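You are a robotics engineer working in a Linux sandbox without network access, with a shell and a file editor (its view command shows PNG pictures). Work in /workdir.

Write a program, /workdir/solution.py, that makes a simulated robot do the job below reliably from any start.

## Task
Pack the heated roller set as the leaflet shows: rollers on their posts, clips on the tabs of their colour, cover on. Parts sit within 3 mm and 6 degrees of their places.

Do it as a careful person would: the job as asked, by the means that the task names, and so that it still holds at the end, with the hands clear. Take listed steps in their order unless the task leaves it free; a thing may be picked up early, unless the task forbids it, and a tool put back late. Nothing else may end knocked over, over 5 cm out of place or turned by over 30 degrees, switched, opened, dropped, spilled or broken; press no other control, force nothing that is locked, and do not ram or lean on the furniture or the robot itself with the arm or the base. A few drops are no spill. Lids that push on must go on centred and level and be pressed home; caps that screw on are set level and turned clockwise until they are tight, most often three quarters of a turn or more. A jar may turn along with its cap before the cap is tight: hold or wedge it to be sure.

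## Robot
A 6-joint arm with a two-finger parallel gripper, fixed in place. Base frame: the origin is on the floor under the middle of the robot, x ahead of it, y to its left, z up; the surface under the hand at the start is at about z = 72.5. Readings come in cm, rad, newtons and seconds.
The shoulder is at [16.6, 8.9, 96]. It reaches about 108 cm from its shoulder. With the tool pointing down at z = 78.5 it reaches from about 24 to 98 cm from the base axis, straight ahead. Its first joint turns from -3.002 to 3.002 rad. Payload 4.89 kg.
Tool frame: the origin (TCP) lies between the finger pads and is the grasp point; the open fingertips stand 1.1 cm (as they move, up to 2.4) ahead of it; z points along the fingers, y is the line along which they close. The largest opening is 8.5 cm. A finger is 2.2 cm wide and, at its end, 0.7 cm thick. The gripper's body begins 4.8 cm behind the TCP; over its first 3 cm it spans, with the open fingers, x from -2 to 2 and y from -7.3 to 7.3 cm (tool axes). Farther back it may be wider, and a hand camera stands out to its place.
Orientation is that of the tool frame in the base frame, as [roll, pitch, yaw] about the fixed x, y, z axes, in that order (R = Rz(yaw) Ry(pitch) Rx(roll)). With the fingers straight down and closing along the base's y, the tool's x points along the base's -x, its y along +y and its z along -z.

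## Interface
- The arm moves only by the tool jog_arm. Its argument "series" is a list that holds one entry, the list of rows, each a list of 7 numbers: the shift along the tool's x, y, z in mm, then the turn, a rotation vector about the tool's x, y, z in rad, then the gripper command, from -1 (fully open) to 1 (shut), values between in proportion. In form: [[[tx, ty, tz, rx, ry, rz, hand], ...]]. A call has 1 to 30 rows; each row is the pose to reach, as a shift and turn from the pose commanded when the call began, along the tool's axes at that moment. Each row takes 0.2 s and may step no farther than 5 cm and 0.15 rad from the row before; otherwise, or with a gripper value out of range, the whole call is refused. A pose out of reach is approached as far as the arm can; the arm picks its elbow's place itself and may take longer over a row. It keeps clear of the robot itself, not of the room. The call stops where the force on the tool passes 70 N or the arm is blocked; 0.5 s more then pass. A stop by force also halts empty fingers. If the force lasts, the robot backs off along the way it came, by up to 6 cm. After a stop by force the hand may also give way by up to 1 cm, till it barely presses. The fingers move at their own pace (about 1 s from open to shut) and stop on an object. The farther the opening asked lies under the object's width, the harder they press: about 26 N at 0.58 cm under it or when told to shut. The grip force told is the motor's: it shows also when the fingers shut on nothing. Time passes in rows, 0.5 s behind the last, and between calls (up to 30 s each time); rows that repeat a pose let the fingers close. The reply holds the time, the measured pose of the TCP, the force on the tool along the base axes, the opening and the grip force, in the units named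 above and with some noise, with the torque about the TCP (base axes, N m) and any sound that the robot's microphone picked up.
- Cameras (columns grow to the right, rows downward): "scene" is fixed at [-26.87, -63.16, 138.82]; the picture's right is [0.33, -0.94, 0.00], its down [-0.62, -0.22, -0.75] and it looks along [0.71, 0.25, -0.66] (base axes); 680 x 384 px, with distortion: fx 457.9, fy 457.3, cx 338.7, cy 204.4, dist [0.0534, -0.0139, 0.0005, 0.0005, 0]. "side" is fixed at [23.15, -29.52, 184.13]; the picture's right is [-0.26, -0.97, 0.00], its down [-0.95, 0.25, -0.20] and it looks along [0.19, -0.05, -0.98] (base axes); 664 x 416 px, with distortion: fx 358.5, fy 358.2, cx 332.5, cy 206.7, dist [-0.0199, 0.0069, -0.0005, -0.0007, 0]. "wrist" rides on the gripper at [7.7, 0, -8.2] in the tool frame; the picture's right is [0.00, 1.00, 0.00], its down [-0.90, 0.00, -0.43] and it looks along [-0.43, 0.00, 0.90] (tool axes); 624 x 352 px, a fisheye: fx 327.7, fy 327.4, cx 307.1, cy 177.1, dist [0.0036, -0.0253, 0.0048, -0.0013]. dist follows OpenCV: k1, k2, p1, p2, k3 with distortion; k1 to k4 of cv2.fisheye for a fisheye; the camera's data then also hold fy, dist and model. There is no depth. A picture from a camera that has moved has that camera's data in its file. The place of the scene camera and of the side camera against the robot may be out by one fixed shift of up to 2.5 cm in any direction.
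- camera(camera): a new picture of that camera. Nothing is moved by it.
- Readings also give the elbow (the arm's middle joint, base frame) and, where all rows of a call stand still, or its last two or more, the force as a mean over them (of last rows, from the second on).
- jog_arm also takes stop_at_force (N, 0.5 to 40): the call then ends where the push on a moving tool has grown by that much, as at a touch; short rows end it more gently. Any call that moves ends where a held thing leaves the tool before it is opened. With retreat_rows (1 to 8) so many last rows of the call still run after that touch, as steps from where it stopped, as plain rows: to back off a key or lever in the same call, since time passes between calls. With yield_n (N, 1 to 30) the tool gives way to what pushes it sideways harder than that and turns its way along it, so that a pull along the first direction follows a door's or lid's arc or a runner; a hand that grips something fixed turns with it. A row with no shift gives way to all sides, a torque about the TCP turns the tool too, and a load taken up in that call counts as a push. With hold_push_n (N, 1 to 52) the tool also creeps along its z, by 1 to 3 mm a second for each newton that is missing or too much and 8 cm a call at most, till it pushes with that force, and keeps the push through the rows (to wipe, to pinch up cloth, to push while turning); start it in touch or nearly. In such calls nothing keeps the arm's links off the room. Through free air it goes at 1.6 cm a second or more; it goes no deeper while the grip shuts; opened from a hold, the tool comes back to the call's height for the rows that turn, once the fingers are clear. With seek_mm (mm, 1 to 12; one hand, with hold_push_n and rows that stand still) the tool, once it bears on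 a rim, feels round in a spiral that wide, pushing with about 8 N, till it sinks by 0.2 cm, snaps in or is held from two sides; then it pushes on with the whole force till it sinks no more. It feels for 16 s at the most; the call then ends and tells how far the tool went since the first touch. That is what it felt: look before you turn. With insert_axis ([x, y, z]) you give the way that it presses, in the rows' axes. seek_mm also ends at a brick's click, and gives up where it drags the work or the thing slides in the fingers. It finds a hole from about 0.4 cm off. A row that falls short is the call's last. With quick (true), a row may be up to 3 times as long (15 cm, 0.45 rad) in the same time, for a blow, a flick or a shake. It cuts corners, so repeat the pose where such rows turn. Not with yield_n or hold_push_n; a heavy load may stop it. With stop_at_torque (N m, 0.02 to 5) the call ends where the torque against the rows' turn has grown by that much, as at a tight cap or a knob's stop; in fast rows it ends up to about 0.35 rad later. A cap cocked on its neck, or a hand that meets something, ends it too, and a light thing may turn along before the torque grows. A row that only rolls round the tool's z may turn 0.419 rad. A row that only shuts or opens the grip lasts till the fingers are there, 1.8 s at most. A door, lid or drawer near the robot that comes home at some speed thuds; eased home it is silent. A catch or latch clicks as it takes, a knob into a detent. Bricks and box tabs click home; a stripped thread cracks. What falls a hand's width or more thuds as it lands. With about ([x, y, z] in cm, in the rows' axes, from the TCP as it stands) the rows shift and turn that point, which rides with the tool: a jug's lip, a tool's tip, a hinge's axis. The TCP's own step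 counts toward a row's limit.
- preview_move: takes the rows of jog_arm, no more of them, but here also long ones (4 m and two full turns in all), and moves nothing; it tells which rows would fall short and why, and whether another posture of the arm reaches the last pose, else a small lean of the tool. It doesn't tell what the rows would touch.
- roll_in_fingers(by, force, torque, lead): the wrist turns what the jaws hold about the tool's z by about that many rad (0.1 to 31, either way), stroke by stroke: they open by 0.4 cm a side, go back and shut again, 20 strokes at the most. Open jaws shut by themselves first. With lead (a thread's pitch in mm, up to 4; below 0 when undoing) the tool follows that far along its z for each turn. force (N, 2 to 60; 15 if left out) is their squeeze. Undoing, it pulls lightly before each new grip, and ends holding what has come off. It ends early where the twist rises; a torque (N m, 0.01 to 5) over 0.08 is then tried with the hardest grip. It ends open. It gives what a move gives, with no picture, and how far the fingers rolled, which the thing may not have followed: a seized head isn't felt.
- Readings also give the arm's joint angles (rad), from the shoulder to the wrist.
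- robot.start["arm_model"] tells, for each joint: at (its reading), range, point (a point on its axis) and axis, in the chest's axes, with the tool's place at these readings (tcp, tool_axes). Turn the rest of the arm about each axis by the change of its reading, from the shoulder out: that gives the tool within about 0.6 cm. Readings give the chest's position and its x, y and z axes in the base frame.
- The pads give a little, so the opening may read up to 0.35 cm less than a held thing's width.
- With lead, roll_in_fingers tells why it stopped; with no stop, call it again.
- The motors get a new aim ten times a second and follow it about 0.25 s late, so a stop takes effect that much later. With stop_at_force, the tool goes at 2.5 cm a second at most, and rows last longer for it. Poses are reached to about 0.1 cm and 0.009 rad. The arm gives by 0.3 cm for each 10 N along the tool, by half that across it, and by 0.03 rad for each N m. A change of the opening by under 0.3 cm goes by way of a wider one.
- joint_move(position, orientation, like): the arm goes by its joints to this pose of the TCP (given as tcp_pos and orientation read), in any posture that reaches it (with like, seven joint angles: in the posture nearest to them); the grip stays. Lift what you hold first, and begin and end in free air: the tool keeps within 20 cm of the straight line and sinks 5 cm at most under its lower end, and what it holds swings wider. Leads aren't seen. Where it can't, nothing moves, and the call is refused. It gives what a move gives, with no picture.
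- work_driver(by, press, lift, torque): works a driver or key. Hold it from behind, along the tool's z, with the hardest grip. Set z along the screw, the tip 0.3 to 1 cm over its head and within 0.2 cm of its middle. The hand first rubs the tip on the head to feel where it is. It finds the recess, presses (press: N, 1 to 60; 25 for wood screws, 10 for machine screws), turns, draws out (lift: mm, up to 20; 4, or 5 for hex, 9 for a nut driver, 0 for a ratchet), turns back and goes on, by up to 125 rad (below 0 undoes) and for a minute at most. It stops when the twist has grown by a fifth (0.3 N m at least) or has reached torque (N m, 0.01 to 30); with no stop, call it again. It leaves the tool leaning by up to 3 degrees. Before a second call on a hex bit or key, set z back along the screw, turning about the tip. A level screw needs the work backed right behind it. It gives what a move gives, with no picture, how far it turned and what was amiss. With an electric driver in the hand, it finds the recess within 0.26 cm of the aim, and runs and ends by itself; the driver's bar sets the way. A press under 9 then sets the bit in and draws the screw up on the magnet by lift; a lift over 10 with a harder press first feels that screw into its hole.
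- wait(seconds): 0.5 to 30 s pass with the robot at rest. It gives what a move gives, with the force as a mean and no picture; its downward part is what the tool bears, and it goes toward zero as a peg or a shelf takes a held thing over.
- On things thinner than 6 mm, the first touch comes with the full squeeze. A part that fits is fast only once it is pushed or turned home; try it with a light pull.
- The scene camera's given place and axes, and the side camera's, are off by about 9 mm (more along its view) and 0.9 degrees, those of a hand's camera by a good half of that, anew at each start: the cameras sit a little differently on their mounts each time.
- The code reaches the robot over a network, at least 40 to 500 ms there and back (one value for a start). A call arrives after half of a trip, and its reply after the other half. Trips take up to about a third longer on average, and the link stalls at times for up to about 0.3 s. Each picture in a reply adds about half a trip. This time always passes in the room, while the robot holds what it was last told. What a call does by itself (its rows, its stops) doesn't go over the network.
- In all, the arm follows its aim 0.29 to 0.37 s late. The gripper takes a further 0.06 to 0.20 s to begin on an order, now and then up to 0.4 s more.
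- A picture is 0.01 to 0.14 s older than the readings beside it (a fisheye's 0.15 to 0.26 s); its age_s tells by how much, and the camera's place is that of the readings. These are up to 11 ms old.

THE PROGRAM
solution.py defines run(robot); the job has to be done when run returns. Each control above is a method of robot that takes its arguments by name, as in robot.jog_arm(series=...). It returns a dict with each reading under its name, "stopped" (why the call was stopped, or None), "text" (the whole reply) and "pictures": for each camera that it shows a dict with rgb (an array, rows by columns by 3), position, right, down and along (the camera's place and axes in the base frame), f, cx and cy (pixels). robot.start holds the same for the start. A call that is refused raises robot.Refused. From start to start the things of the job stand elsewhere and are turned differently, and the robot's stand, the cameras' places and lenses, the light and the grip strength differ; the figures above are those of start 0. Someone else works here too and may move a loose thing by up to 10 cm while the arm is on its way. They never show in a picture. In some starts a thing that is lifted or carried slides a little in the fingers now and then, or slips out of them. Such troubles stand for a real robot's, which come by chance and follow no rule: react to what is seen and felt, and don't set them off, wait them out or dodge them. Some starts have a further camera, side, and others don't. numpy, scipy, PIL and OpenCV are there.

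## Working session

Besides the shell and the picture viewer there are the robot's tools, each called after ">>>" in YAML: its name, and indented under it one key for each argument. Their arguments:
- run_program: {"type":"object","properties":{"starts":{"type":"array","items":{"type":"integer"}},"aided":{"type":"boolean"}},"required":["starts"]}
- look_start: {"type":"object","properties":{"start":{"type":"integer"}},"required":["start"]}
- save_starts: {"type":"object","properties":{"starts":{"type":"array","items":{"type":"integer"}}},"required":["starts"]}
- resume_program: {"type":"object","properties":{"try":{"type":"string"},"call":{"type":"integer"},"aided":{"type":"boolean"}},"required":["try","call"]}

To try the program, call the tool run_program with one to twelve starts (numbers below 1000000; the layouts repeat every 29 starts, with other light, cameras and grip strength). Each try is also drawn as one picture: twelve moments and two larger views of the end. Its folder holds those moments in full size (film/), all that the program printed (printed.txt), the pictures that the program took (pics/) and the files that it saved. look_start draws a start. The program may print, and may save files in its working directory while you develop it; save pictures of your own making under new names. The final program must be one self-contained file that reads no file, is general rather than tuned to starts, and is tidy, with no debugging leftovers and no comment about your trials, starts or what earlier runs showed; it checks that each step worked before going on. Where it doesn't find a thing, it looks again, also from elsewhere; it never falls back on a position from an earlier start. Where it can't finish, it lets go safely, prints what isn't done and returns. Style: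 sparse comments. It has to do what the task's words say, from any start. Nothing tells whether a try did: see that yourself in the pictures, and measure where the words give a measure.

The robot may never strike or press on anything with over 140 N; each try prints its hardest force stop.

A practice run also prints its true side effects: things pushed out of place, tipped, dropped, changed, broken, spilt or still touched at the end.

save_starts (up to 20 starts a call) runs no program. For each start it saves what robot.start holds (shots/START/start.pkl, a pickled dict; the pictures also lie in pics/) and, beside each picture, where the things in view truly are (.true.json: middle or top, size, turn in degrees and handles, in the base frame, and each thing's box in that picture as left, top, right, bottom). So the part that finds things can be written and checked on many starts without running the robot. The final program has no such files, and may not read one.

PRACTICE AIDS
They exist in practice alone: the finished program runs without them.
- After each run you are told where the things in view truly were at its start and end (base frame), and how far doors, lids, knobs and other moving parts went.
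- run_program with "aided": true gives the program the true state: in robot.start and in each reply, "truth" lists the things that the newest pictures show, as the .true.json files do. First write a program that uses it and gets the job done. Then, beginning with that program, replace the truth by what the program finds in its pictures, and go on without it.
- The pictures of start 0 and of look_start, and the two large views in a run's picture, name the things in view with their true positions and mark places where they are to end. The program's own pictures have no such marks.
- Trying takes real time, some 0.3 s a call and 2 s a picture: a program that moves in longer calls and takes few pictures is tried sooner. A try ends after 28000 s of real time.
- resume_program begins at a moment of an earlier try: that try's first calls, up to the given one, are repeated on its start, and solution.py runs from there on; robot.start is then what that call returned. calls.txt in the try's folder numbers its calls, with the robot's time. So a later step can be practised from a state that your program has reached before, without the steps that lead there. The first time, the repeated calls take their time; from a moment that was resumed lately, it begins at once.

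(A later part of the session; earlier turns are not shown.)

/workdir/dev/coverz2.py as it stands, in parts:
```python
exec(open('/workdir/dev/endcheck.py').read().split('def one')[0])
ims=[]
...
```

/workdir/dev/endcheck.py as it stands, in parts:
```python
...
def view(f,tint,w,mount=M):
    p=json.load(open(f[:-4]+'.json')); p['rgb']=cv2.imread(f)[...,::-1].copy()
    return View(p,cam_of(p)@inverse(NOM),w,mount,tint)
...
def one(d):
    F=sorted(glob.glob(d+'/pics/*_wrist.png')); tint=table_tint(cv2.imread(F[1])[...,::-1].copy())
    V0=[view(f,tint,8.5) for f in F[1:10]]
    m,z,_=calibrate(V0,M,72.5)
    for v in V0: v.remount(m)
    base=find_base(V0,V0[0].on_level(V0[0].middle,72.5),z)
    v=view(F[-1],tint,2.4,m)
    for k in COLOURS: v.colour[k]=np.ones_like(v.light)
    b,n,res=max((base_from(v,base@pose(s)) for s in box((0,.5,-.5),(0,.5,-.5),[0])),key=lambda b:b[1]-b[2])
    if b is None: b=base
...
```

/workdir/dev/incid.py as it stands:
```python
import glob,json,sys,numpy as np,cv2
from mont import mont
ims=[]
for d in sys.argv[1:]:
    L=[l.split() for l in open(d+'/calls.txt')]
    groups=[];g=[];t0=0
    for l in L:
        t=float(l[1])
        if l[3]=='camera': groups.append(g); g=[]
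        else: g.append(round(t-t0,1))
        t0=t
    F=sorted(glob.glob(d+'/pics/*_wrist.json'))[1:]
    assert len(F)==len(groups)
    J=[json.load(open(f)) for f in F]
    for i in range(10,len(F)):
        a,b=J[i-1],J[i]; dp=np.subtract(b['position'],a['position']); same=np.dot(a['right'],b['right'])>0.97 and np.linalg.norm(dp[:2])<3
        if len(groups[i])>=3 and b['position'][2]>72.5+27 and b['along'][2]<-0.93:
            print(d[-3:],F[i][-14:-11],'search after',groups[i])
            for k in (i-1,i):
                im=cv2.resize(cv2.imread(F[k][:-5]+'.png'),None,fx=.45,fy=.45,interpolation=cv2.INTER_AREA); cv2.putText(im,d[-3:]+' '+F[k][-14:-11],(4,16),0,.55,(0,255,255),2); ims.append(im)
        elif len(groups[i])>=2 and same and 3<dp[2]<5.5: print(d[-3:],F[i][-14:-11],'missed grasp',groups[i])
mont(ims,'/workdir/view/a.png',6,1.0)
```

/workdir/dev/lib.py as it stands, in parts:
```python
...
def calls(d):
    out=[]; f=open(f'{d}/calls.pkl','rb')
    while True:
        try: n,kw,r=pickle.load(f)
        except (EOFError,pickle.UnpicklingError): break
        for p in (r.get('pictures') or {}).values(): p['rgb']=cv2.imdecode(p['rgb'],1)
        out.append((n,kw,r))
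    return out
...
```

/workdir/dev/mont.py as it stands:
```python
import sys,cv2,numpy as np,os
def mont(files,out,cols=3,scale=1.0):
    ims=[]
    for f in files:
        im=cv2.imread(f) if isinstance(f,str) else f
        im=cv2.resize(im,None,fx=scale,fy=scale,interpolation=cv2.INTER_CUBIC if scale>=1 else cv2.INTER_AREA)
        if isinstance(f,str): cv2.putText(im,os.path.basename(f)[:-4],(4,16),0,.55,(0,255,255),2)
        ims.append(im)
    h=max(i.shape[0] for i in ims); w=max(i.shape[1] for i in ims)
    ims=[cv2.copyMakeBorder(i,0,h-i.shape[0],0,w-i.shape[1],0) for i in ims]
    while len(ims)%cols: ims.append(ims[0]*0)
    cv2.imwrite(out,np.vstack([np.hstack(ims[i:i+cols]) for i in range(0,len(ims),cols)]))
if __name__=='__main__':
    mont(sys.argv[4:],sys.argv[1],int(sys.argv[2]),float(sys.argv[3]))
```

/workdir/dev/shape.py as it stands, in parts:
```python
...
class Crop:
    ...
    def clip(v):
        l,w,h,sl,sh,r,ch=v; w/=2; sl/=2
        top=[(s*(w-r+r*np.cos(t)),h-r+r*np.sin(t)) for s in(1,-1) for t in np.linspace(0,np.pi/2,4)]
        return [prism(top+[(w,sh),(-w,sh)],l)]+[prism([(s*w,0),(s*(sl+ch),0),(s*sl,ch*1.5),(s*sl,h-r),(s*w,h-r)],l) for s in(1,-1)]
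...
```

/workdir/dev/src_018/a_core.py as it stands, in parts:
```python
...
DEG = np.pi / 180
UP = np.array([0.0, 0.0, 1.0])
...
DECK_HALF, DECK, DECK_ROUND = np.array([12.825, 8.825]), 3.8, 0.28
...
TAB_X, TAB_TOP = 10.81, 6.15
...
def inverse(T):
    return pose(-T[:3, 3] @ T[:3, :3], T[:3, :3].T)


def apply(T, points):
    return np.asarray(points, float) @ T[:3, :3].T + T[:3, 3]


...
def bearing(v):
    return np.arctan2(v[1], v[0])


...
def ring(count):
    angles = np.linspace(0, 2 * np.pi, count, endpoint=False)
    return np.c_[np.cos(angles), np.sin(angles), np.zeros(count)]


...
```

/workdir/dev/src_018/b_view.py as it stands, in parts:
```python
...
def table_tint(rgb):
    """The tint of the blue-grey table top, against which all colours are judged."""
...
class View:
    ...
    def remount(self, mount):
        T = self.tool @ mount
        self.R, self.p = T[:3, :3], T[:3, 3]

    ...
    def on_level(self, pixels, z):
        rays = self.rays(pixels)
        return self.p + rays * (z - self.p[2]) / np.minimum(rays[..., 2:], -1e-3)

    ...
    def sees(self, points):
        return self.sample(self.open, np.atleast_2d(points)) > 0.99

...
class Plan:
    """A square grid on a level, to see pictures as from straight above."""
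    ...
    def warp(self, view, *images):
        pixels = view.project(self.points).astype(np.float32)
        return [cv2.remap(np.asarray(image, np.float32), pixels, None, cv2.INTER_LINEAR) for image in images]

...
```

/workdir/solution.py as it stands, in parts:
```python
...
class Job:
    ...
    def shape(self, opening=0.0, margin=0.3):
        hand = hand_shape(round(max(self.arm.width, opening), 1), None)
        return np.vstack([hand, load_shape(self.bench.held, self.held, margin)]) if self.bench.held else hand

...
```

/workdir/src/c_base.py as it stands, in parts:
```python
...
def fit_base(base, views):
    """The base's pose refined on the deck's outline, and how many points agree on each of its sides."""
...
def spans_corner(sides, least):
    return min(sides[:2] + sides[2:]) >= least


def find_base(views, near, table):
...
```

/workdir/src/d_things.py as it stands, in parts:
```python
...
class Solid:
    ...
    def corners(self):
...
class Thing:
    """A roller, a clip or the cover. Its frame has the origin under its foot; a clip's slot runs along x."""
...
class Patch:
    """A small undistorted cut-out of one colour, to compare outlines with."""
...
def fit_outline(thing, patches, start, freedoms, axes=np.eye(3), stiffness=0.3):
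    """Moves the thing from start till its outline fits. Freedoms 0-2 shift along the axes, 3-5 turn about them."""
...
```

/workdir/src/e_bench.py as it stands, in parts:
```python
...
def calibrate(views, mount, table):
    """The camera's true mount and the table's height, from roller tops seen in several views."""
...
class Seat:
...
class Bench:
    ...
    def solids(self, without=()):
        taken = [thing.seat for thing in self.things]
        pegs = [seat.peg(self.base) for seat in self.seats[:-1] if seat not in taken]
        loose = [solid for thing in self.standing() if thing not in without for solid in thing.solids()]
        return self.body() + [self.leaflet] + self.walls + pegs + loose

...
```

>>> run_program:
  starts: [348,349,350,351,352,353,354,394,395,396,397,398]

```text
start 348: the program ran to its end; ended at 623 s after 252 calls; force stops 0; side effects: none; picture: runs/023_start348/film.png
truly, at the start (base frame, cm): large roller middle [22.4, -60.5, 75.5], turned -60.0 degrees; large roller middle [45.6, -52.3, 75.5], turned 178.0 degrees; large roller middle [44.7, -80.3, 75.5], turned -26.0 degrees; large roller middle [27.3, -37.2, 75.5], turned 54.0 degrees; medium roller middle [18.0, -47.2, 75.5], turned -87.0 degrees; medium roller middle [39.5, -56.5, 75.5], turned -168.0 degrees; medium roller middle [31.0, -42.5, 75.5], turned -32.0 degrees; medium roller middle [25.3, -50.0, 75.5], turned 78.0 degrees; small roller middle [37.6, -65.3, 75.5], turned -168.0 degrees; small roller middle [33.4, -79.0, 75.5], turned 20.0 degrees; small roller middle [8.2, -54.6, 75.5], turned -2.0 degrees; small roller middle [12.9, -50.4, 75.5], turned -150.0 degrees; roller clip middle [46.4, -20.7, 74.2], turned 81.0 degrees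; roller clip middle [76.4, 10.0, 74.2], turned 106.0 degrees; roller clip middle [53.2, -8.2, 74.2], turned -139.0 degrees; roller clip middle [61.8, -9.1, 74.2], turned 42.0 degrees
truly, at the end (base frame, cm): large roller middle [58.8, -38.9, 79.3], turned -13.0 degrees; large roller middle [66.7, -31.1, 79.3], turned 173.0 degrees; large roller middle [54.7, -43.0, 79.3], turned -71.0 degrees; large roller middle [62.8, -35.0, 79.3], turned 117.0 degrees; medium roller middle [62.6, -26.9, 79.3], turned -32.0 degrees; medium roller middle [50.6, -38.9, 79.3], turned -113.0 degrees; medium roller middle [58.5, -30.9, 79.3], turned -9.0 degrees; medium roller middle [54.6, -34.9, 79.3], turned 113.0 degrees; small roller middle [46.9, -35.1, 79.3], turned 177.0 degrees; small roller middle [58.8, -23.2, 79.3], turned 68.0 degrees; small roller middle [50.9, -31.0, 79.3], turned 53.0 degrees; small roller middle [54.8, -27.2, 79.3], turned -96.0 degrees; roller clip middle [53.0, -47.1, 78.0], turned 45.0 degrees; roller clip middle [50.8, -45.0, 78.0], turned 45.0 degrees; roller clip middle [48.8, -43.0, 78.0], turned -135.0 degrees; roller clip middle [46.8, -40.9, 78.0], turned 45.0 degrees

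start 349: the program ran to its end; ended at 580 s after 230 calls; force stops 0; side effects: none; picture: runs/023_start349/film.png
truly, at the start (base frame, cm): large roller middle [35.7, -40.9, 75.5], turned 68.0 degrees; large roller middle [29.1, -87.1, 75.5], turned 58.0 degrees; large roller middle [27.0, -56.0, 75.5], turned -59.0 degrees; large roller middle [62.2, -55.5, 75.5], turned -32.0 degrees; medium roller middle [49.0, -70.4, 75.5], turned -79.0 degrees; medium roller middle [35.7, -67.5, 75.5], turned -35.0 degrees; medium roller middle [9.1, -68.4, 75.5], turned 150.0 degrees; medium roller middle [11.0, -79.2, 75.5], turned -81.0 degrees; small roller middle [29.4, -76.6, 75.5], turned 38.0 degrees; small roller middle [14.8, -84.2, 75.5], turned 30.0 degrees; small roller middle [27.0, -64.4, 75.5], turned 39.0 degrees; small roller middle [10.3, -60.5, 75.5], turned -112.0 degrees; roller clip middle [67.9, -12.3, 74.2], turned -1.0 degrees; roller clip middle [74.7, -2.2, 74.2], turned 124.0 degrees; roller clip middle [63.5, -17.1, 74.2], turned 43.0 degrees; roller clip middle [43.6, -30.8, 74.2], turned -15.0 degrees
truly, at the end (base frame, cm): large roller middle [51.6, -53.1, 79.3], turned 43.0 degrees; large roller middle [59.7, -45.1, 79.3], turned 72.0 degrees; large roller middle [55.6, -49.1, 79.3], turned -34.0 degrees; large roller middle [47.8, -57.1, 79.3], turned -105.0 degrees; medium roller middle [51.5, -45.0, 79.3], turned -63.0 degrees; medium roller middle [47.6, -48.9, 79.3], turned -19.0 degrees; medium roller middle [43.6, -53.0, 79.3], turned -174.0 degrees; medium roller middle [55.6, -41.0, 79.3], turned -36.0 degrees; small roller middle [51.7, -37.3, 79.3], turned 73.0 degrees; small roller middle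 [43.7, -45.2, 79.3], turned 66.0 degrees; small roller middle [39.8, -49.2, 79.3], turned 15.0 degrees; small roller middle [47.7, -41.3, 79.3], turned -67.0 degrees; roller clip middle [43.8, -59.1, 78.0], turned 45.0 degrees; roller clip middle [45.8, -61.2, 78.0], turned 45.0 degrees; roller clip middle [41.8, -57.2, 78.0], turned 45.0 degrees; roller clip middle [39.8, -55.1, 78.0], turned 45.0 degrees

start 350: the program ran to its end; ended at 570 s after 237 calls; force stops 0; side effects: none; picture: runs/023_start350/film.png
truly, at the start (base frame, cm): large roller middle [56.2, -72.6, 75.5], turned -5.0 degrees; large roller middle [24.1, -59.5, 75.5], turned 105.0 degrees; large roller middle [36.6, -64.5, 75.5], turned -24.0 degrees; large roller middle [33.3, -82.7, 75.5], turned -29.0 degrees; medium roller middle [57.5, -34.3, 75.5], turned 177.0 degrees; medium roller middle [40.4, -49.0, 75.5], turned -177.0 degrees; medium roller middle [30.9, -69.4, 75.5], turned 12.0 degrees; medium roller middle [25.1, -78.2, 75.5], turned -169.0 degrees; small roller middle [63.0, -67.7, 75.5], turned 103.0 degrees; small roller middle [33.9, -50.4, 75.5], turned 60.0 degrees; small roller middle [46.6, -42.2, 75.5], turned 158.0 degrees; small roller middle [40.6, -74.1, 75.5], turned 157.0 degrees; roller clip middle [78.8, -4.2, 74.2], turned 80.0 degrees; roller clip middle [72.4, -24.9, 74.2], turned 130.0 degrees; roller clip middle [78.6, -52.4, 74.2], turned 6.0 degrees; roller clip middle [92.6, -6.0, 74.2], turned 49.0 degrees
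truly, at the end (base frame, cm): large roller middle [69.7, -49.1, 79.3], turned 11.0 degrees; large roller middle [65.9, -53.2, 79.3], turned 140.0 degrees; large roller middle [73.8, -45.2, 79.3], turned 1.0 degrees; large roller middle [62.0, -57.1, 79.3], turned -64.0 degrees; medium roller middle [61.7, -49.0, 79.3], turned 171.0 degrees; medium roller middle [65.7, -45.0, 79.3], turned -172.0 degrees; medium roller middle [57.7, -52.9, 79.3], turned -3.0 degrees; medium roller middle [69.7, -41.1, 79.3], turned -145.0 degrees; small roller middle [65.9, -37.2, 79.3], turned 119.0 degrees; small roller middle [53.9, -49.1, 79.3], turned 96.0 degrees; small roller middle [61.9, -41.2, 79.3], turned 163.0 degrees; small roller middle [58.0, -45.2, 79.3], turned 171.0 degrees; roller clip middle [60.1, -61.2, 78.0], turned 45.0 degrees; roller clip middle [58.1, -59.2, 78.0], turned 45.0 degrees; roller clip middle [54.0, -55.1, 78.0], turned 45.0 degrees; roller clip middle [56.1, -57.1, 78.0], turned 45.0 degrees

start 351: the program ran to its end; ended at 563 s after 217 calls; force stops 0; side effects: none; picture: runs/023_start351/film.png
truly, at the start (base frame, cm): large roller middle [32.1, -50.2, 75.5], turned -15.0 degrees; large roller middle [27.7, -64.7, 75.5], turned -35.0 degrees; large roller middle [40.5, -61.8, 75.5], turned -45.0 degrees; large roller middle [28.0, -73.2, 75.5], turned -51.0 degrees; medium roller middle [34.6, -35.9, 75.5], turned -159.0 degrees; medium roller middle [45.3, -58.0, 75.5], turned -96.0 degrees; medium roller middle [50.1, -80.8, 75.5], turned -14.0 degrees; medium roller middle [14.4, -64.2, 75.5], turned 47.0 degrees; small roller middle [32.7, -86.9, 75.5], turned 32.0 degrees; small roller middle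 [35.1, -59.3, 75.5], turned 9.0 degrees; small roller middle [53.5, -62.7, 75.5], turned 66.0 degrees; small roller middle [33.8, -66.4, 75.5], turned 93.0 degrees; roller clip middle [46.4, -30.3, 74.2], turned -2.0 degrees; roller clip middle [63.1, -17.6, 74.2], turned -115.0 degrees; roller clip middle [78.3, 0.4, 74.2], turned -56.0 degrees; roller clip middle [51.4, -17.3, 74.2], turned -92.0 degrees
truly, at the end (base frame, cm): large roller middle [54.8, -50.0, 79.3], turned -60.0 degrees; large roller middle [62.7, -42.1, 79.3], turned 10.0 degrees; large roller middle [66.7, -38.2, 79.3], turned -50.0 degrees; large roller middle [58.8, -46.1, 79.3], turned -16.0 degrees; medium roller middle [54.6, -42.0, 79.3], turned -143.0 degrees; medium roller middle [58.6, -38.0, 79.3], turned -121.0 degrees; medium roller middle [62.5, -34.0, 79.3], turned 1.0 degrees; medium roller middle [50.7, -45.9, 79.3], turned 103.0 degrees; small roller middle [58.7, -30.2, 79.3], turned 77.0 degrees; small roller middle [50.8, -38.2, 79.3], turned 34.0 degrees; small roller middle [46.9, -42.1, 79.3], turned 31.0 degrees; small roller middle [54.7, -34.2, 79.3], turned 128.0 degrees; roller clip middle [50.9, -52.1, 78.0], turned 45.0 degrees; roller clip middle [53.0, -54.2, 78.0], turned -135.0 degrees; roller clip middle [46.8, -48.0, 78.0], turned -135.0 degrees; roller clip middle [48.9, -50.1, 78.0], turned -135.0 degrees

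start 352: the program ran to its end; ended at 535 s after 225 calls; force stops 0; side effects: none; picture: runs/023_start352/film.png
truly, at the start (base frame, cm): large roller middle [43.4, -70.3, 75.5], turned 105.0 degrees; large roller middle [21.2, -50.4, 75.5], turned 118.0 degrees; large roller middle [29.3, -36.7, 75.5], turned -20.0 degrees; large roller middle [6.7, -64.6, 75.5], turned 84.0 degrees; medium roller middle [46.3, -58.9, 75.5], turned 43.0 degrees; medium roller middle [32.2, -42.7, 75.5], turned -14.0 degrees; medium roller middle [39.0, -59.3, 75.5], turned -113.0 degrees; medium roller middle [31.6, -70.3, 75.5], turned -42.0 degrees; small roller middle [34.4, -50.9, 75.5], turned -77.0 degrees; small roller middle [20.9, -69.1, 75.5], turned -108.0 degrees; small roller middle [35.4, -26.0, 75.5], turned -45.0 degrees; small roller middle [31.3, -57.5, 75.5], turned -44.0 degrees; roller clip middle [76.3, 2.4, 74.2], turned -146.0 degrees; roller clip middle [60.1, -11.5, 74.2], turned -51.0 degrees; roller clip middle [72.3, -34.3, 74.2], turned -85.0 degrees; roller clip middle [45.4, -21.4, 74.2], turned -98.0 degrees
truly, at the end (base frame, cm): large roller middle [63.1, -34.6, 79.3], turned 170.0 degrees; large roller middle [51.3, -46.5, 79.3], turned 82.0 degrees; large roller middle [59.1, -38.6, 79.3], turned -12.0 degrees; large roller middle [55.3, -42.6, 79.3], turned 139.0 degrees; medium roller middle [55.1, -34.5, 79.3], turned 58.0 degrees; medium roller middle [59.1, -30.5, 79.3], turned 31.0 degrees; medium roller middle [51.2, -38.4, 79.3], turned -108.0 degrees; medium roller middle [47.1, -42.4, 79.3], turned 13.0 degrees; small roller middle [55.2, -26.6, 79.3], turned -42.0 degrees; small roller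 middle [47.4, -34.6, 79.3], turned -73.0 degrees; small roller middle [51.2, -30.6, 79.3], turned -30.0 degrees; small roller middle [43.3, -38.5, 79.3], turned -22.0 degrees; roller clip middle [49.4, -50.5, 78.0], turned -135.0 degrees; roller clip middle [47.4, -48.5, 78.0], turned -135.0 degrees; roller clip middle [43.3, -44.5, 78.0], turned -135.0 degrees; roller clip middle [45.4, -46.6, 78.0], turned -135.0 degrees

start 353: the program ran to its end; ended at 552 s after 227 calls; force stops 0; side effects: none; picture: runs/023_start353/film.png
truly, at the start (base frame, cm): large roller middle [47.3, -67.8, 75.5], turned 165.0 degrees; large roller middle [26.9, -60.0, 75.5], turned 85.0 degrees; large roller middle [13.2, -51.7, 75.5], turned -156.0 degrees; large roller middle [35.2, -76.9, 75.5], turned -8.0 degrees; medium roller middle [57.4, -52.0, 75.5], turned 127.0 degrees; medium roller middle [20.2, -44.1, 75.5], turned -10.0 degrees; medium roller middle [28.7, -68.7, 75.5], turned -50.0 degrees; medium roller middle [8.9, -62.1, 75.5], turned 1.0 degrees; small roller middle [25.0, -50.6, 75.5], turned -118.0 degrees; small roller middle [40.2, -56.6, 75.5], turned -3.0 degrees; small roller middle [52.1, -58.0, 75.5], turned 44.0 degrees; small roller middle [14.7, -65.6, 75.5], turned 67.0 degrees; roller clip middle [69.9, -10.7, 74.2], turned -113.0 degrees; roller clip middle [51.7, -13.5, 74.2], turned 97.0 degrees; roller clip middle [35.0, -28.9, 74.2], turned 174.0 degrees; roller clip middle [66.3, 0.3, 74.2], turned -59.0 degrees
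truly, at the end (base frame, cm): large roller middle [51.7, -46.0, 79.3], turned -180.0 degrees; large roller middle [47.7, -50.0, 79.3], turned 40.0 degrees; large roller middle [55.5, -42.1, 79.3], turned -151.0 degrees; large roller middle [59.6, -38.0, 79.3], turned 17.0 degrees; medium roller middle [55.5, -33.9, 79.3], turned 132.0 degrees; medium roller middle [47.6, -42.0, 79.3], turned 25.0 degrees; medium roller middle [43.6, -45.8, 79.3], turned -25.0 degrees; medium roller middle [51.4, -37.9, 79.3], turned 47.0 degrees; small roller middle [39.8, -42.1, 79.3], turned -153.0 degrees; small roller middle [51.7, -30.2, 79.3], turned 32.0 degrees; small roller middle [47.6, -34.2, 79.3], turned 49.0 degrees; small roller middle [43.7, -38.0, 79.3], turned 102.0 degrees; roller clip middle [43.8, -52.1, 78.0], turned -135.0 degrees; roller clip middle [45.9, -54.1, 78.0], turned 45.0 degrees; roller clip middle [39.8, -48.1, 78.0], turned -134.0 degrees; roller clip middle [41.8, -50.1, 78.0], turned -135.0 degrees

start 354: the program ran to its end; ended at 658 s after 274 calls; force stops 0; side effects: none; picture: runs/023_start354/film.png
truly, at the start (base frame, cm): large roller middle [48.7, -81.4, 75.5], turned -56.0 degrees; large roller middle [44.3, -93.2, 75.5], turned -96.0 degrees; large roller middle [40.2, -71.1, 75.5], turned -70.0 degrees; large roller middle [44.4, -63.5, 75.5], turned 129.0 degrees; medium roller middle [22.8, -73.9, 75.5], turned -52.0 degrees; medium roller middle [36.5, -58.8, 75.5], turned -67.0 degrees; medium roller middle [31.2, -55.4, 75.5], turned 47.0 degrees; medium roller middle [28.9, -72.9, 75.5], turned -26.0 degrees; small roller middle [36.3, -76.7, 75.5], turned 56.0 degrees; small roller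 middle [23.1, -83.4, 75.5], turned -107.0 degrees; small roller middle [60.2, -72.3, 75.5], turned -162.0 degrees; small roller middle [20.5, -68.3, 75.5], turned -86.0 degrees; roller clip middle [47.9, -36.1, 74.2], turned 36.0 degrees; roller clip middle [69.5, -36.1, 74.2], turned -69.0 degrees; roller clip middle [42.5, -39.2, 74.2], turned -114.0 degrees; roller clip middle [55.7, -28.2, 74.2], turned -19.0 degrees
truly, at the end (base frame, cm): large roller middle [66.2, -52.6, 79.3], turned -74.0 degrees; large roller middle [70.2, -48.6, 79.3], turned -91.0 degrees; large roller middle [58.3, -60.5, 79.3], turned -74.0 degrees; large roller middle [62.2, -56.6, 79.3], turned 155.0 degrees; medium roller middle [66.1, -44.6, 79.3], turned -16.0 degrees; medium roller middle [54.2, -56.6, 79.3], turned -112.0 degrees; medium roller middle [58.2, -52.6, 79.3], turned 72.0 degrees; medium roller middle [62.1, -48.6, 79.3], turned 40.0 degrees; small roller middle [54.3, -48.7, 79.3], turned 85.0 degrees; small roller middle [62.3, -40.8, 79.3], turned 166.0 degrees; small roller middle [58.3, -44.8, 79.3], turned -157.0 degrees; small roller middle [50.4, -52.7, 79.3], turned -91.0 degrees; roller clip middle [56.5, -64.7, 78.0], turned 45.0 degrees; roller clip middle [54.4, -62.6, 78.0], turned -135.0 degrees; roller clip middle [50.4, -58.7, 78.0], turned -135.0 degrees; roller clip middle [52.4, -60.6, 78.0], turned 45.0 degrees

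start 394: the program ran to its end; ended at 546 s after 235 calls; force stops 0; side effects: none; picture: runs/023_start394/film.png
truly, at the start (base frame, cm): large roller middle [59.5, -50.2, 75.5], turned -167.0 degrees; large roller middle [39.2, -64.6, 75.5], turned -175.0 degrees; large roller middle [26.7, -42.8, 75.5], turned -42.0 degrees; large roller middle [23.1, -61.6, 75.5], turned -108.0 degrees; medium roller middle [38.5, -28.9, 75.5], turned -179.0 degrees; medium roller middle [18.0, -53.0, 75.5], turned -156.0 degrees; medium roller middle [31.0, -48.8, 75.5], turned -86.0 degrees; medium roller middle [42.0, -71.2, 75.5], turned -139.0 degrees; small roller middle [18.7, -41.7, 75.5], turned -43.0 degrees; small roller middle [37.2, -57.8, 75.5], turned -17.0 degrees; small roller middle [41.3, -21.8, 75.5], turned -173.0 degrees; small roller middle [32.8, -39.7, 75.5], turned -6.0 degrees; roller clip middle [64.7, -3.0, 74.2], turned 158.0 degrees; roller clip middle [79.2, 1.2, 74.2], turned -87.0 degrees; roller clip middle [47.7, -19.4, 74.2], turned 138.0 degrees; roller clip middle [73.5, 6.4, 74.2], turned 146.0 degrees
truly, at the end (base frame, cm): large roller middle [62.7, -35.0, 79.3], turned -152.0 degrees; large roller middle [54.8, -42.9, 79.3], turned 140.0 degrees; large roller middle [66.7, -31.1, 79.3], turned -27.0 degrees; large roller middle [58.7, -38.9, 79.3], turned -73.0 degrees; medium roller middle [62.5, -26.9, 79.3], turned -154.0 degrees; medium roller middle [54.6, -34.8, 79.3], turned -121.0 degrees; medium roller middle [58.7, -30.9, 79.3], turned -50.0 degrees; medium roller middle [50.6, -38.8, 79.3], turned -104.0 degrees; small roller middle [58.8, -23.2, 79.3], turned 12.0 degrees; small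 roller middle [54.7, -27.0, 79.3], turned 17.0 degrees; small roller middle [50.9, -31.1, 79.3], turned -168.0 degrees; small roller middle [46.8, -35.0, 79.3], turned -11.0 degrees; roller clip middle [52.9, -47.0, 78.0], turned 45.0 degrees; roller clip middle [50.9, -45.0, 78.0], turned -135.0 degrees; roller clip middle [46.8, -40.9, 78.0], turned 44.0 degrees; roller clip middle [48.8, -43.0, 78.0], turned 45.0 degrees

start 395: the program ran to its end; ended at 560 s after 218 calls; force stops 0; side effects: none; picture: runs/023_start395/film.png
truly, at the start (base frame, cm): large roller middle [25.7, -58.0, 75.5], turned 126.0 degrees; large roller middle [19.0, -66.0, 75.5], turned 44.0 degrees; large roller middle [44.8, -55.2, 75.5], turned 179.0 degrees; large roller middle [51.4, -58.7, 75.5], turned -146.0 degrees; medium roller middle [65.0, -71.8, 75.5], turned -118.0 degrees; medium roller middle [64.8, -60.3, 75.5], turned 98.0 degrees; medium roller middle [29.5, -70.8, 75.5], turned 51.0 degrees; medium roller middle [36.0, -78.8, 75.5], turned 156.0 degrees; small roller middle [56.7, -64.2, 75.5], turned -28.0 degrees; small roller middle [71.5, -55.4, 75.5], turned -146.0 degrees; small roller middle [56.8, -87.2, 75.5], turned 97.0 degrees; small roller middle [51.3, -74.5, 75.5], turned 18.0 degrees; roller clip middle [91.8, 1.2, 74.2], turned -55.0 degrees; roller clip middle [81.8, -1.5, 74.2], turned -29.0 degrees; roller clip middle [63.3, -15.1, 74.2], turned 150.0 degrees; roller clip middle [67.9, -16.8, 74.2], turned 105.0 degrees
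truly, at the end (base frame, cm): large roller middle [65.8, -46.0, 79.3], turned 170.0 degrees; large roller middle [61.8, -50.0, 79.3], turned 19.0 degrees; large roller middle [69.8, -42.1, 79.3], turned -136.0 degrees; large roller middle [73.7, -38.1, 79.3], turned -141.0 degrees; medium roller middle [69.7, -34.1, 79.3], turned -103.0 degrees; medium roller middle [65.7, -38.0, 79.3], turned 104.0 degrees; medium roller middle [61.8, -42.0, 79.3], turned 86.0 degrees; medium roller middle [57.8, -46.0, 79.3], turned -178.0 degrees; small roller middle [53.9, -42.1, 79.3], turned 18.0 degrees; small roller middle [61.9, -34.2, 79.3], turned -161.0 degrees; small roller middle [65.8, -30.2, 79.3], turned 92.0 degrees; small roller middle [57.9, -38.1, 79.3], turned 32.0 degrees; roller clip middle [60.0, -54.1, 78.0], turned -135.0 degrees; roller clip middle [58.0, -52.1, 78.0], turned -135.0 degrees; roller clip middle [54.0, -48.0, 78.0], turned 45.0 degrees; roller clip middle [56.0, -50.0, 78.0], turned 45.0 degrees

start 396: the program ran to its end; ended at 549 s after 236 calls; force stops 0; side effects: none; picture: runs/023_start396/film.png
truly, at the start (base frame, cm): large roller middle [46.4, -41.1, 75.5], turned -36.0 degrees; large roller middle [36.1, -17.8, 75.5], turned -103.0 degrees; large roller middle [33.0, -35.5, 75.5], turned -61.0 degrees; large roller middle [65.3, -31.3, 75.5], turned 134.0 degrees; medium roller middle [52.0, 6.5, 75.5], turned -110.0 degrees; medium roller middle [40.3, -11.4, 75.5], turned -78.0 degrees; medium roller middle [45.4, -27.5, 75.5], turned -71.0 degrees; medium roller middle [52.2, -25.2, 75.5], turned 31.0 degrees; small roller middle [55.6, -59.8, 75.5], turned -143.0 degrees; small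 roller middle [62.2, 4.9, 75.5], turned -117.0 degrees; small roller middle [30.4, -43.8, 75.5], turned -107.0 degrees; small roller middle [39.2, -33.6, 75.5], turned 149.0 degrees; roller clip middle [67.3, 11.1, 74.2], turned 43.0 degrees; roller clip middle [87.0, 27.0, 74.2], turned -44.0 degrees; roller clip middle [52.1, -0.2, 74.2], turned 111.0 degrees; roller clip middle [92.8, 33.4, 74.2], turned -175.0 degrees
truly, at the end (base frame, cm): large roller middle [65.4, -18.2, 79.3], turned 49.0 degrees; large roller middle [73.3, -10.3, 79.3], turned -18.0 degrees; large roller middle [77.3, -6.3, 79.3], turned -6.0 degrees; large roller middle [69.3, -14.3, 79.3], turned 159.0 degrees; medium roller middle [61.2, -14.1, 79.3], turned -155.0 degrees; medium roller middle [65.3, -10.1, 79.3], turned -54.0 degrees; medium roller middle [73.2, -2.2, 79.3], turned -46.0 degrees; medium roller middle [69.2, -6.2, 79.3], turned 56.0 degrees; small roller middle [65.5, -2.4, 79.3], turned -128.0 degrees; small roller middle [69.4, 1.6, 79.3], turned -112.0 degrees; small roller middle [57.5, -10.3, 79.3], turned -63.0 degrees; small roller middle [61.5, -6.3, 79.3], turned -176.0 degrees; roller clip middle [61.5, -20.2, 78.0], turned 45.0 degrees; roller clip middle [63.6, -22.4, 78.0], turned -135.0 degrees; roller clip middle [57.5, -16.2, 78.0], turned 45.0 degrees; roller clip middle [59.5, -18.3, 78.0], turned -135.0 degrees

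start 397: the program ran to its end; ended at 573 s after 243 calls; force stops 0; side effects: none; picture: runs/023_start397/film.png
truly, at the start (base frame, cm): large roller middle [27.3, -73.1, 75.5], turned 178.0 degrees; large roller middle [34.1, -82.1, 75.5], turned -164.0 degrees; large roller middle [42.3, -96.7, 75.5], turned 4.0 degrees; large roller middle [34.9, -93.1, 75.5], turned 7.0 degrees; medium roller middle [47.7, -75.5, 75.5], turned -140.0 degrees; medium roller middle [32.9, -65.5, 75.5], turned 71.0 degrees; medium roller middle [40.0, -64.8, 75.5], turned 142.0 degrees; medium roller middle [8.8, -73.8, 75.5], turned -61.0 degrees; small roller middle [22.5, -91.1, 75.5], turned -31.0 degrees; small roller middle [46.5, -80.9, 75.5], turned -96.0 degrees; small roller middle [25.5, -63.6, 75.5], turned -163.0 degrees; small roller middle [19.6, -84.0, 75.5], turned 94.0 degrees; roller clip middle [50.4, -39.9, 74.2], turned 71.0 degrees; roller clip middle [65.6, -30.4, 74.2], turned 133.0 degrees; roller clip middle [42.6, -50.4, 74.2], turned 73.0 degrees; roller clip middle [79.2, -9.2, 74.2], turned 74.0 degrees
truly, at the end (base frame, cm): large roller middle [58.8, -60.2, 79.3], turned -157.0 degrees; large roller middle [54.8, -64.1, 79.3], turned 151.0 degrees; large roller middle [66.7, -52.3, 79.3], turned -11.0 degrees; large roller middle [62.7, -56.3, 79.3], turned -8.0 degrees; medium roller middle [54.6, -56.1, 79.3], turned -124.0 degrees; medium roller middle [58.6, -52.1, 79.3], turned 76.0 degrees; medium roller middle [62.6, -48.2, 79.3], turned 166.0 degrees; medium roller middle [50.6, -60.1, 79.3], turned -66.0 degrees; small roller middle [54.8, -48.4, 79.3], turned 4.0 degrees; small roller middle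 [58.8, -44.4, 79.3], turned -81.0 degrees; small roller middle [50.9, -52.3, 79.3], turned -138.0 degrees; small roller middle [46.9, -56.3, 79.3], turned 79.0 degrees; roller clip middle [50.9, -66.2, 78.0], turned 45.0 degrees; roller clip middle [52.9, -68.2, 78.0], turned 45.0 degrees; roller clip middle [46.9, -62.1, 78.0], turned 45.0 degrees; roller clip middle [48.8, -64.2, 78.0], turned 45.0 degrees

start 398: the program ran to its end; ended at 547 s after 236 calls; force stops 0; side effects: none; picture: runs/023_start398/film.png
truly, at the start (base frame, cm): large roller middle [41.9, -62.2, 75.5], turned -170.0 degrees; large roller middle [46.2, -76.9, 75.5], turned 71.0 degrees; large roller middle [25.0, -72.5, 75.5], turned -159.0 degrees; large roller middle [53.0, -69.2, 75.5], turned -26.0 degrees; medium roller middle [30.5, -58.4, 75.5], turned -132.0 degrees; medium roller middle [24.9, -45.5, 75.5], turned -74.0 degrees; medium roller middle [37.8, -54.6, 75.5], turned 170.0 degrees; medium roller middle [38.6, -69.4, 75.5], turned -59.0 degrees; small roller middle [24.7, -61.8, 75.5], turned 60.0 degrees; small roller middle [50.0, -28.1, 75.5], turned -36.0 degrees; small roller middle [28.5, -52.6, 75.5], turned -92.0 degrees; small roller middle [18.3, -74.8, 75.5], turned 89.0 degrees; roller clip middle [79.6, -11.2, 74.2], turned -175.0 degrees; roller clip middle [81.5, -5.9, 74.2], turned 102.0 degrees; roller clip middle [33.9, -34.2, 74.2], turned 138.0 degrees; roller clip middle [75.7, 2.3, 74.2], turned 162.0 degrees
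truly, at the end (base frame, cm): large roller middle [63.1, -41.6, 79.3], turned -156.0 degrees; large roller middle [55.3, -49.6, 79.3], turned 86.0 degrees; large roller middle [51.2, -53.6, 79.3], turned -135.0 degrees; large roller middle [59.2, -45.5, 79.3], turned -41.0 degrees; medium roller middle [55.0, -41.5, 79.3], turned -98.0 degrees; medium roller middle [51.2, -45.4, 79.3], turned -50.0 degrees; medium roller middle [59.0, -37.6, 79.3], turned -154.0 degrees; medium roller middle [47.1, -49.5, 79.3], turned -54.0 degrees; small roller middle [43.3, -45.7, 79.3], turned 45.0 degrees; small roller middle [55.3, -33.8, 79.3], turned -31.0 degrees; small roller middle [47.2, -41.6, 79.3], turned -74.0 degrees; small roller middle [51.3, -37.8, 79.3], turned 124.0 degrees; roller clip middle [47.4, -55.5, 78.0], turned -135.0 degrees; roller clip middle [49.4, -57.6, 78.0], turned 45.0 degrees; roller clip middle [43.3, -51.6, 78.0], turned -135.0 degrees; roller clip middle [45.4, -53.7, 78.0], turned 45.0 degrees
```

```bash
cd /workdir/dev; python endcheck.py ../runs/023_* 2>&1 | tail -12; cp ../view/a.png ../view/b.png; python incid.py ../runs/023_*; python - <<'EOF'
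import cv2,glob,numpy as np
ims=[]
for d in sorted(glob.glob('/workdir/runs/023_*')):
    im=cv2.resize(cv2.imread(sorted(glob.glob(d+'/film/*.png'))[-1]),(400,226),interpolation=cv2.INTER_AREA); cv2.putText(im,d[-3:],(5,20),0,0.7,(0,255,255),2); ims.append(im)
a=np.vstack([np.hstack(ims[i:i+4]) for i in range(0,12,4)]); b=cv2.imread('/workdir/view/a.png'); b=cv2.resize(b,(1600,int(b.shape[0]*1600/b.shape[1])))
cv2.imwrite('/workdir/view/a.png',np.vstack([a,b]))
EOF
cmp ../solution.py ../runs/023_start348/solution.py && echo same
```

```text
348 printed 0 cover: discs 7 fit 0.97 off 0.10 cm  0.2 deg | teal0 n5 0.04 cm  0.4 deg | teal1 n3 0.07 cm  0.2 deg
349 printed 0 cover: discs 6 fit 0.95 off 0.11 cm  0.1 deg | teal0 n5 0.00 cm -0.2 deg | teal1 n5 0.03 cm -0.2 deg
350 printed 0 cover: discs 7 fit 0.95 off 0.07 cm  0.1 deg | teal0 n9 0.05 cm  0.2 deg | teal1 n7 0.04 cm  0.8 deg
351 printed 0 cover: discs 4 fit 0.98 off 0.09 cm  0.2 deg | teal0 n6 0.09 cm -0.3 deg | teal1 n6 0.07 cm  1.2 deg
352 printed 0 cover: discs 5 fit 0.98 off 0.12 cm  0.1 deg | teal0 n9 0.08 cm  0.2 deg | teal1 n3 0.14 cm  1.6 deg
353 printed 0 cover: discs 4 fit 0.97 off 0.08 cm -0.3 deg | teal0 n5 0.06 cm  0.7 deg | teal1 n7 0.08 cm -0.1 deg
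354 printed 0 cover: discs 5 fit 0.98 off 0.10 cm -0.5 deg | teal0 n5 0.08 cm  0.0 deg | teal1 n7 0.05 cm -5.7 deg
394 printed 0 cover: discs 4 fit 0.99 off 0.08 cm  0.6 deg | teal0 n6 0.08 cm  0.4 deg | teal1 n6 0.01 cm  0.7 deg
395 printed 0 cover: discs 5 fit 0.98 off 0.07 cm -0.4 deg | teal0 n10 0.08 cm -0.7 deg | teal1 n8 0.03 cm -0.0 deg
396 printed 0 cover: discs 11 fit 0.99 off 0.09 cm  0.0 deg | teal0 n12 0.03 cm -0.7 deg | teal1 n10 0.09 cm  0.2 deg
397 printed 0 cover: discs 7 fit 0.96 off 0.09 cm  0.2 deg | teal0 n5 0.15 cm  0.1 deg | teal1 n3 0.08 cm  2.2 deg
398 printed 0 cover: discs 5 fit 0.98 off 0.03 cm -0.6 deg | teal0 n5 0.05 cm  0.4 deg | teal1 n3 0.04 cm -0.9 deg
348 260 search after [3.2, 1.5, 3.0, 5.9]
348 274 search after [3.2, 1.6, 2.4, 5.6]
350 179 search after [3.5, 1.4, 3.4, 4.6]
354 229 search after [3.4, 1.4, 2.6, 3.8]
same
```

View /workdir/view/a.png

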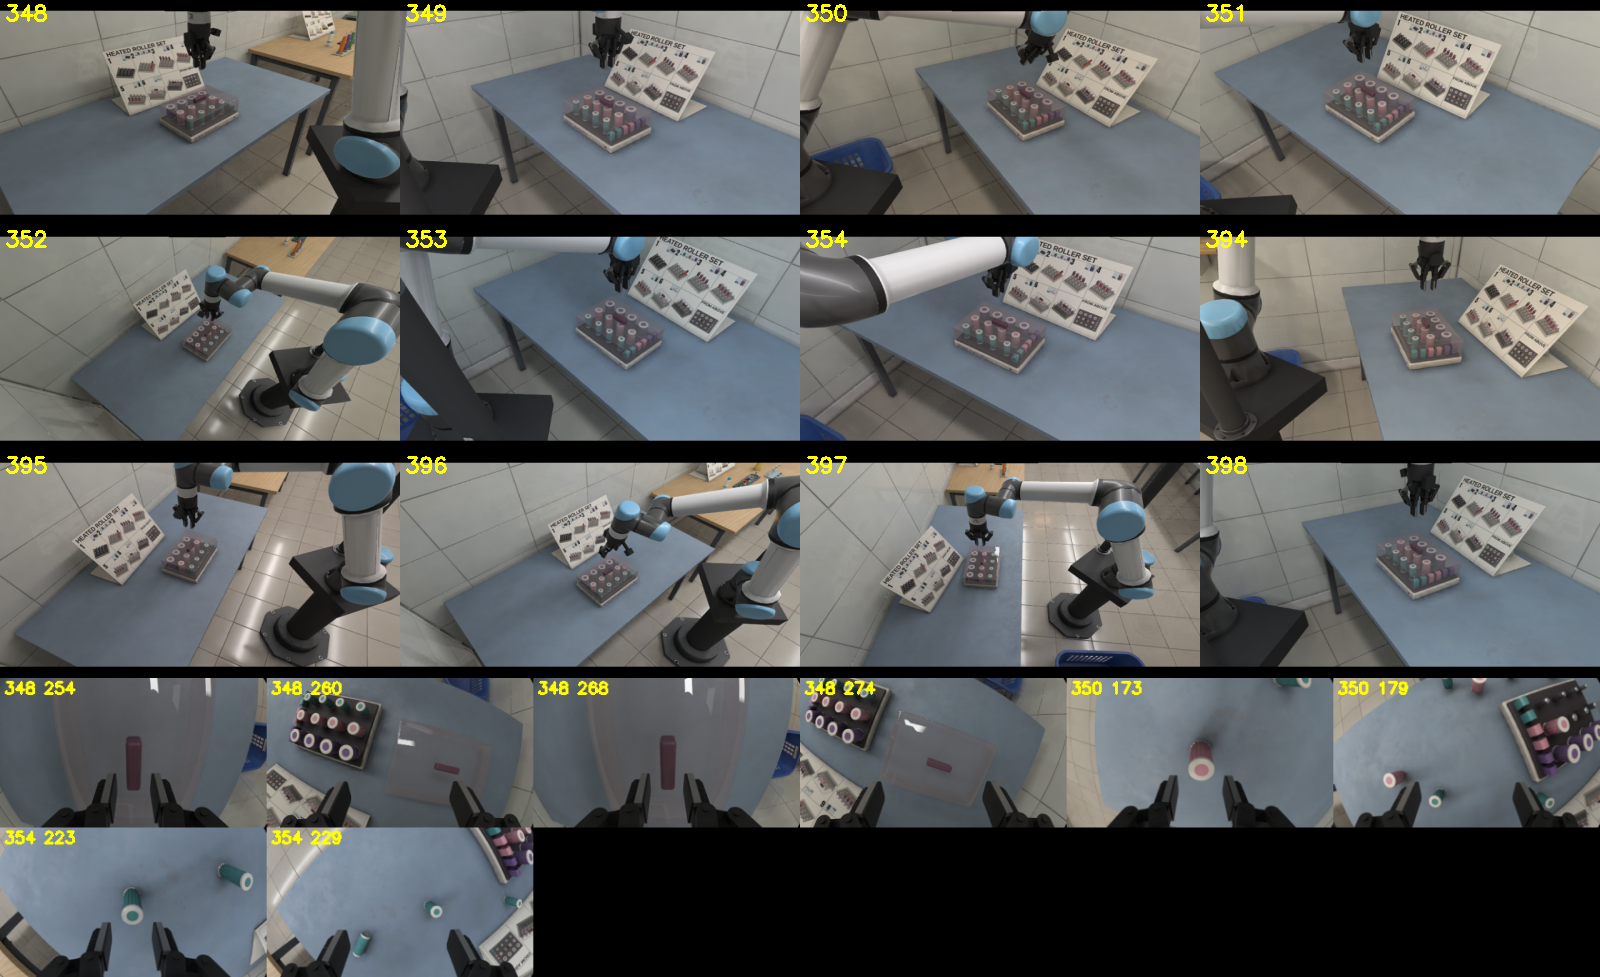

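```bash
cd /workdir/dev; cat > c354.py <<'EOF'
exec(open('/workdir/dev/endcheck.py').read().split('def one')[0])
d='/workdir/runs/023_start354'
F=sorted(glob.glob(d+'/pics/*_wrist.png')); tint=table_tint(cv2.imread(F[1])[...,::-1].copy())
cams=[l.split()[0] for l in open(d+'/calls.txt') if 'camera' in l]
V0=[view(f,tint,8.5) for f in F[1:10]]
m,z,_=calibrate(V0,M,72.5)
for v in V0: v.remount(m)
base=find_base(V0,V0[0].on_level(V0[0].middle,72.5),z)
ims=[]
for k,f in list(enumerate(F))[10:-2]:
    v=view(f,tint,3.0,m); bb,sides=fit_base(base,[v])
    if not spans_corner(sides,8): continue
    th=Thing('clip','teal'); P=bb@Seat('clip','teal',TAB_X,-7.2).local
    if not v.sees(apply(P,UP*3)+1.6*ring(8)).all() or np.linalg.norm(v.p-P[:3,3])>24: continue
    riv=[th.solids(bb@Seat('clip','teal',TAB_X,-4.32).local)[0].corners()]
    sc,T=fit_outline(th,[Patch(v,'teal',apply(P,UP*1.7),3.0,[],riv)],P,(0,1,5)); off=inverse(P)@T
    if sc>0.9:
        print(f[-13:-10],'call',cams[k-1],round(sc,3),off[:2,3],round(bearing(off[:,0])/DEG,1))
        pl=Plan(np.zeros(3),DECK+3.2,4,0.03); pl.points=apply(bb,pl.points+(TAB_X,-5.2,0))
        im=pl.warp(v,v.rgb[...,::-1])[0].astype('u1'); im=np.clip(im*1.6,0,255).astype('u1'); cv2.putText(im,f[-13:-10],(4,16),0,.55,(0,255,255),2); ims.append(im)
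mont(ims[:6],'/workdir/view/a.png',6,0.9)
EOF
python c354.py
```

```text
111 call 87 0.994 [ 0.02 -0.09] -0.5
123 call 97 0.952 [ 0.03 -0.05] -12.7
173 call 141 0.956 [-0.04 -0.06] -5.7
175 call 143 0.958 [-0.1  -0.04] -15.2
240 call 202 0.993 [-0.01 -0.05] 2.9
270 call 230 0.963 [ 0.01 -0.03] 4.9
272 call 232 0.97 [-0.09 -0.01] -7.8
286 call 245 0.913 [0.05 0.14] -2.7
```

View /workdir/view/a.png

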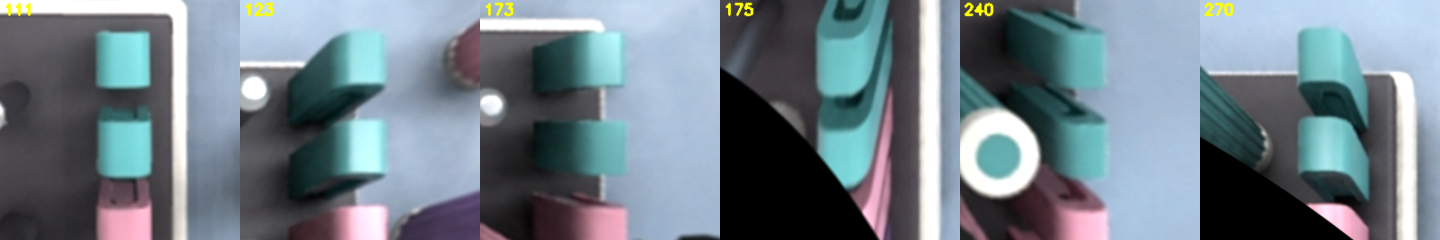

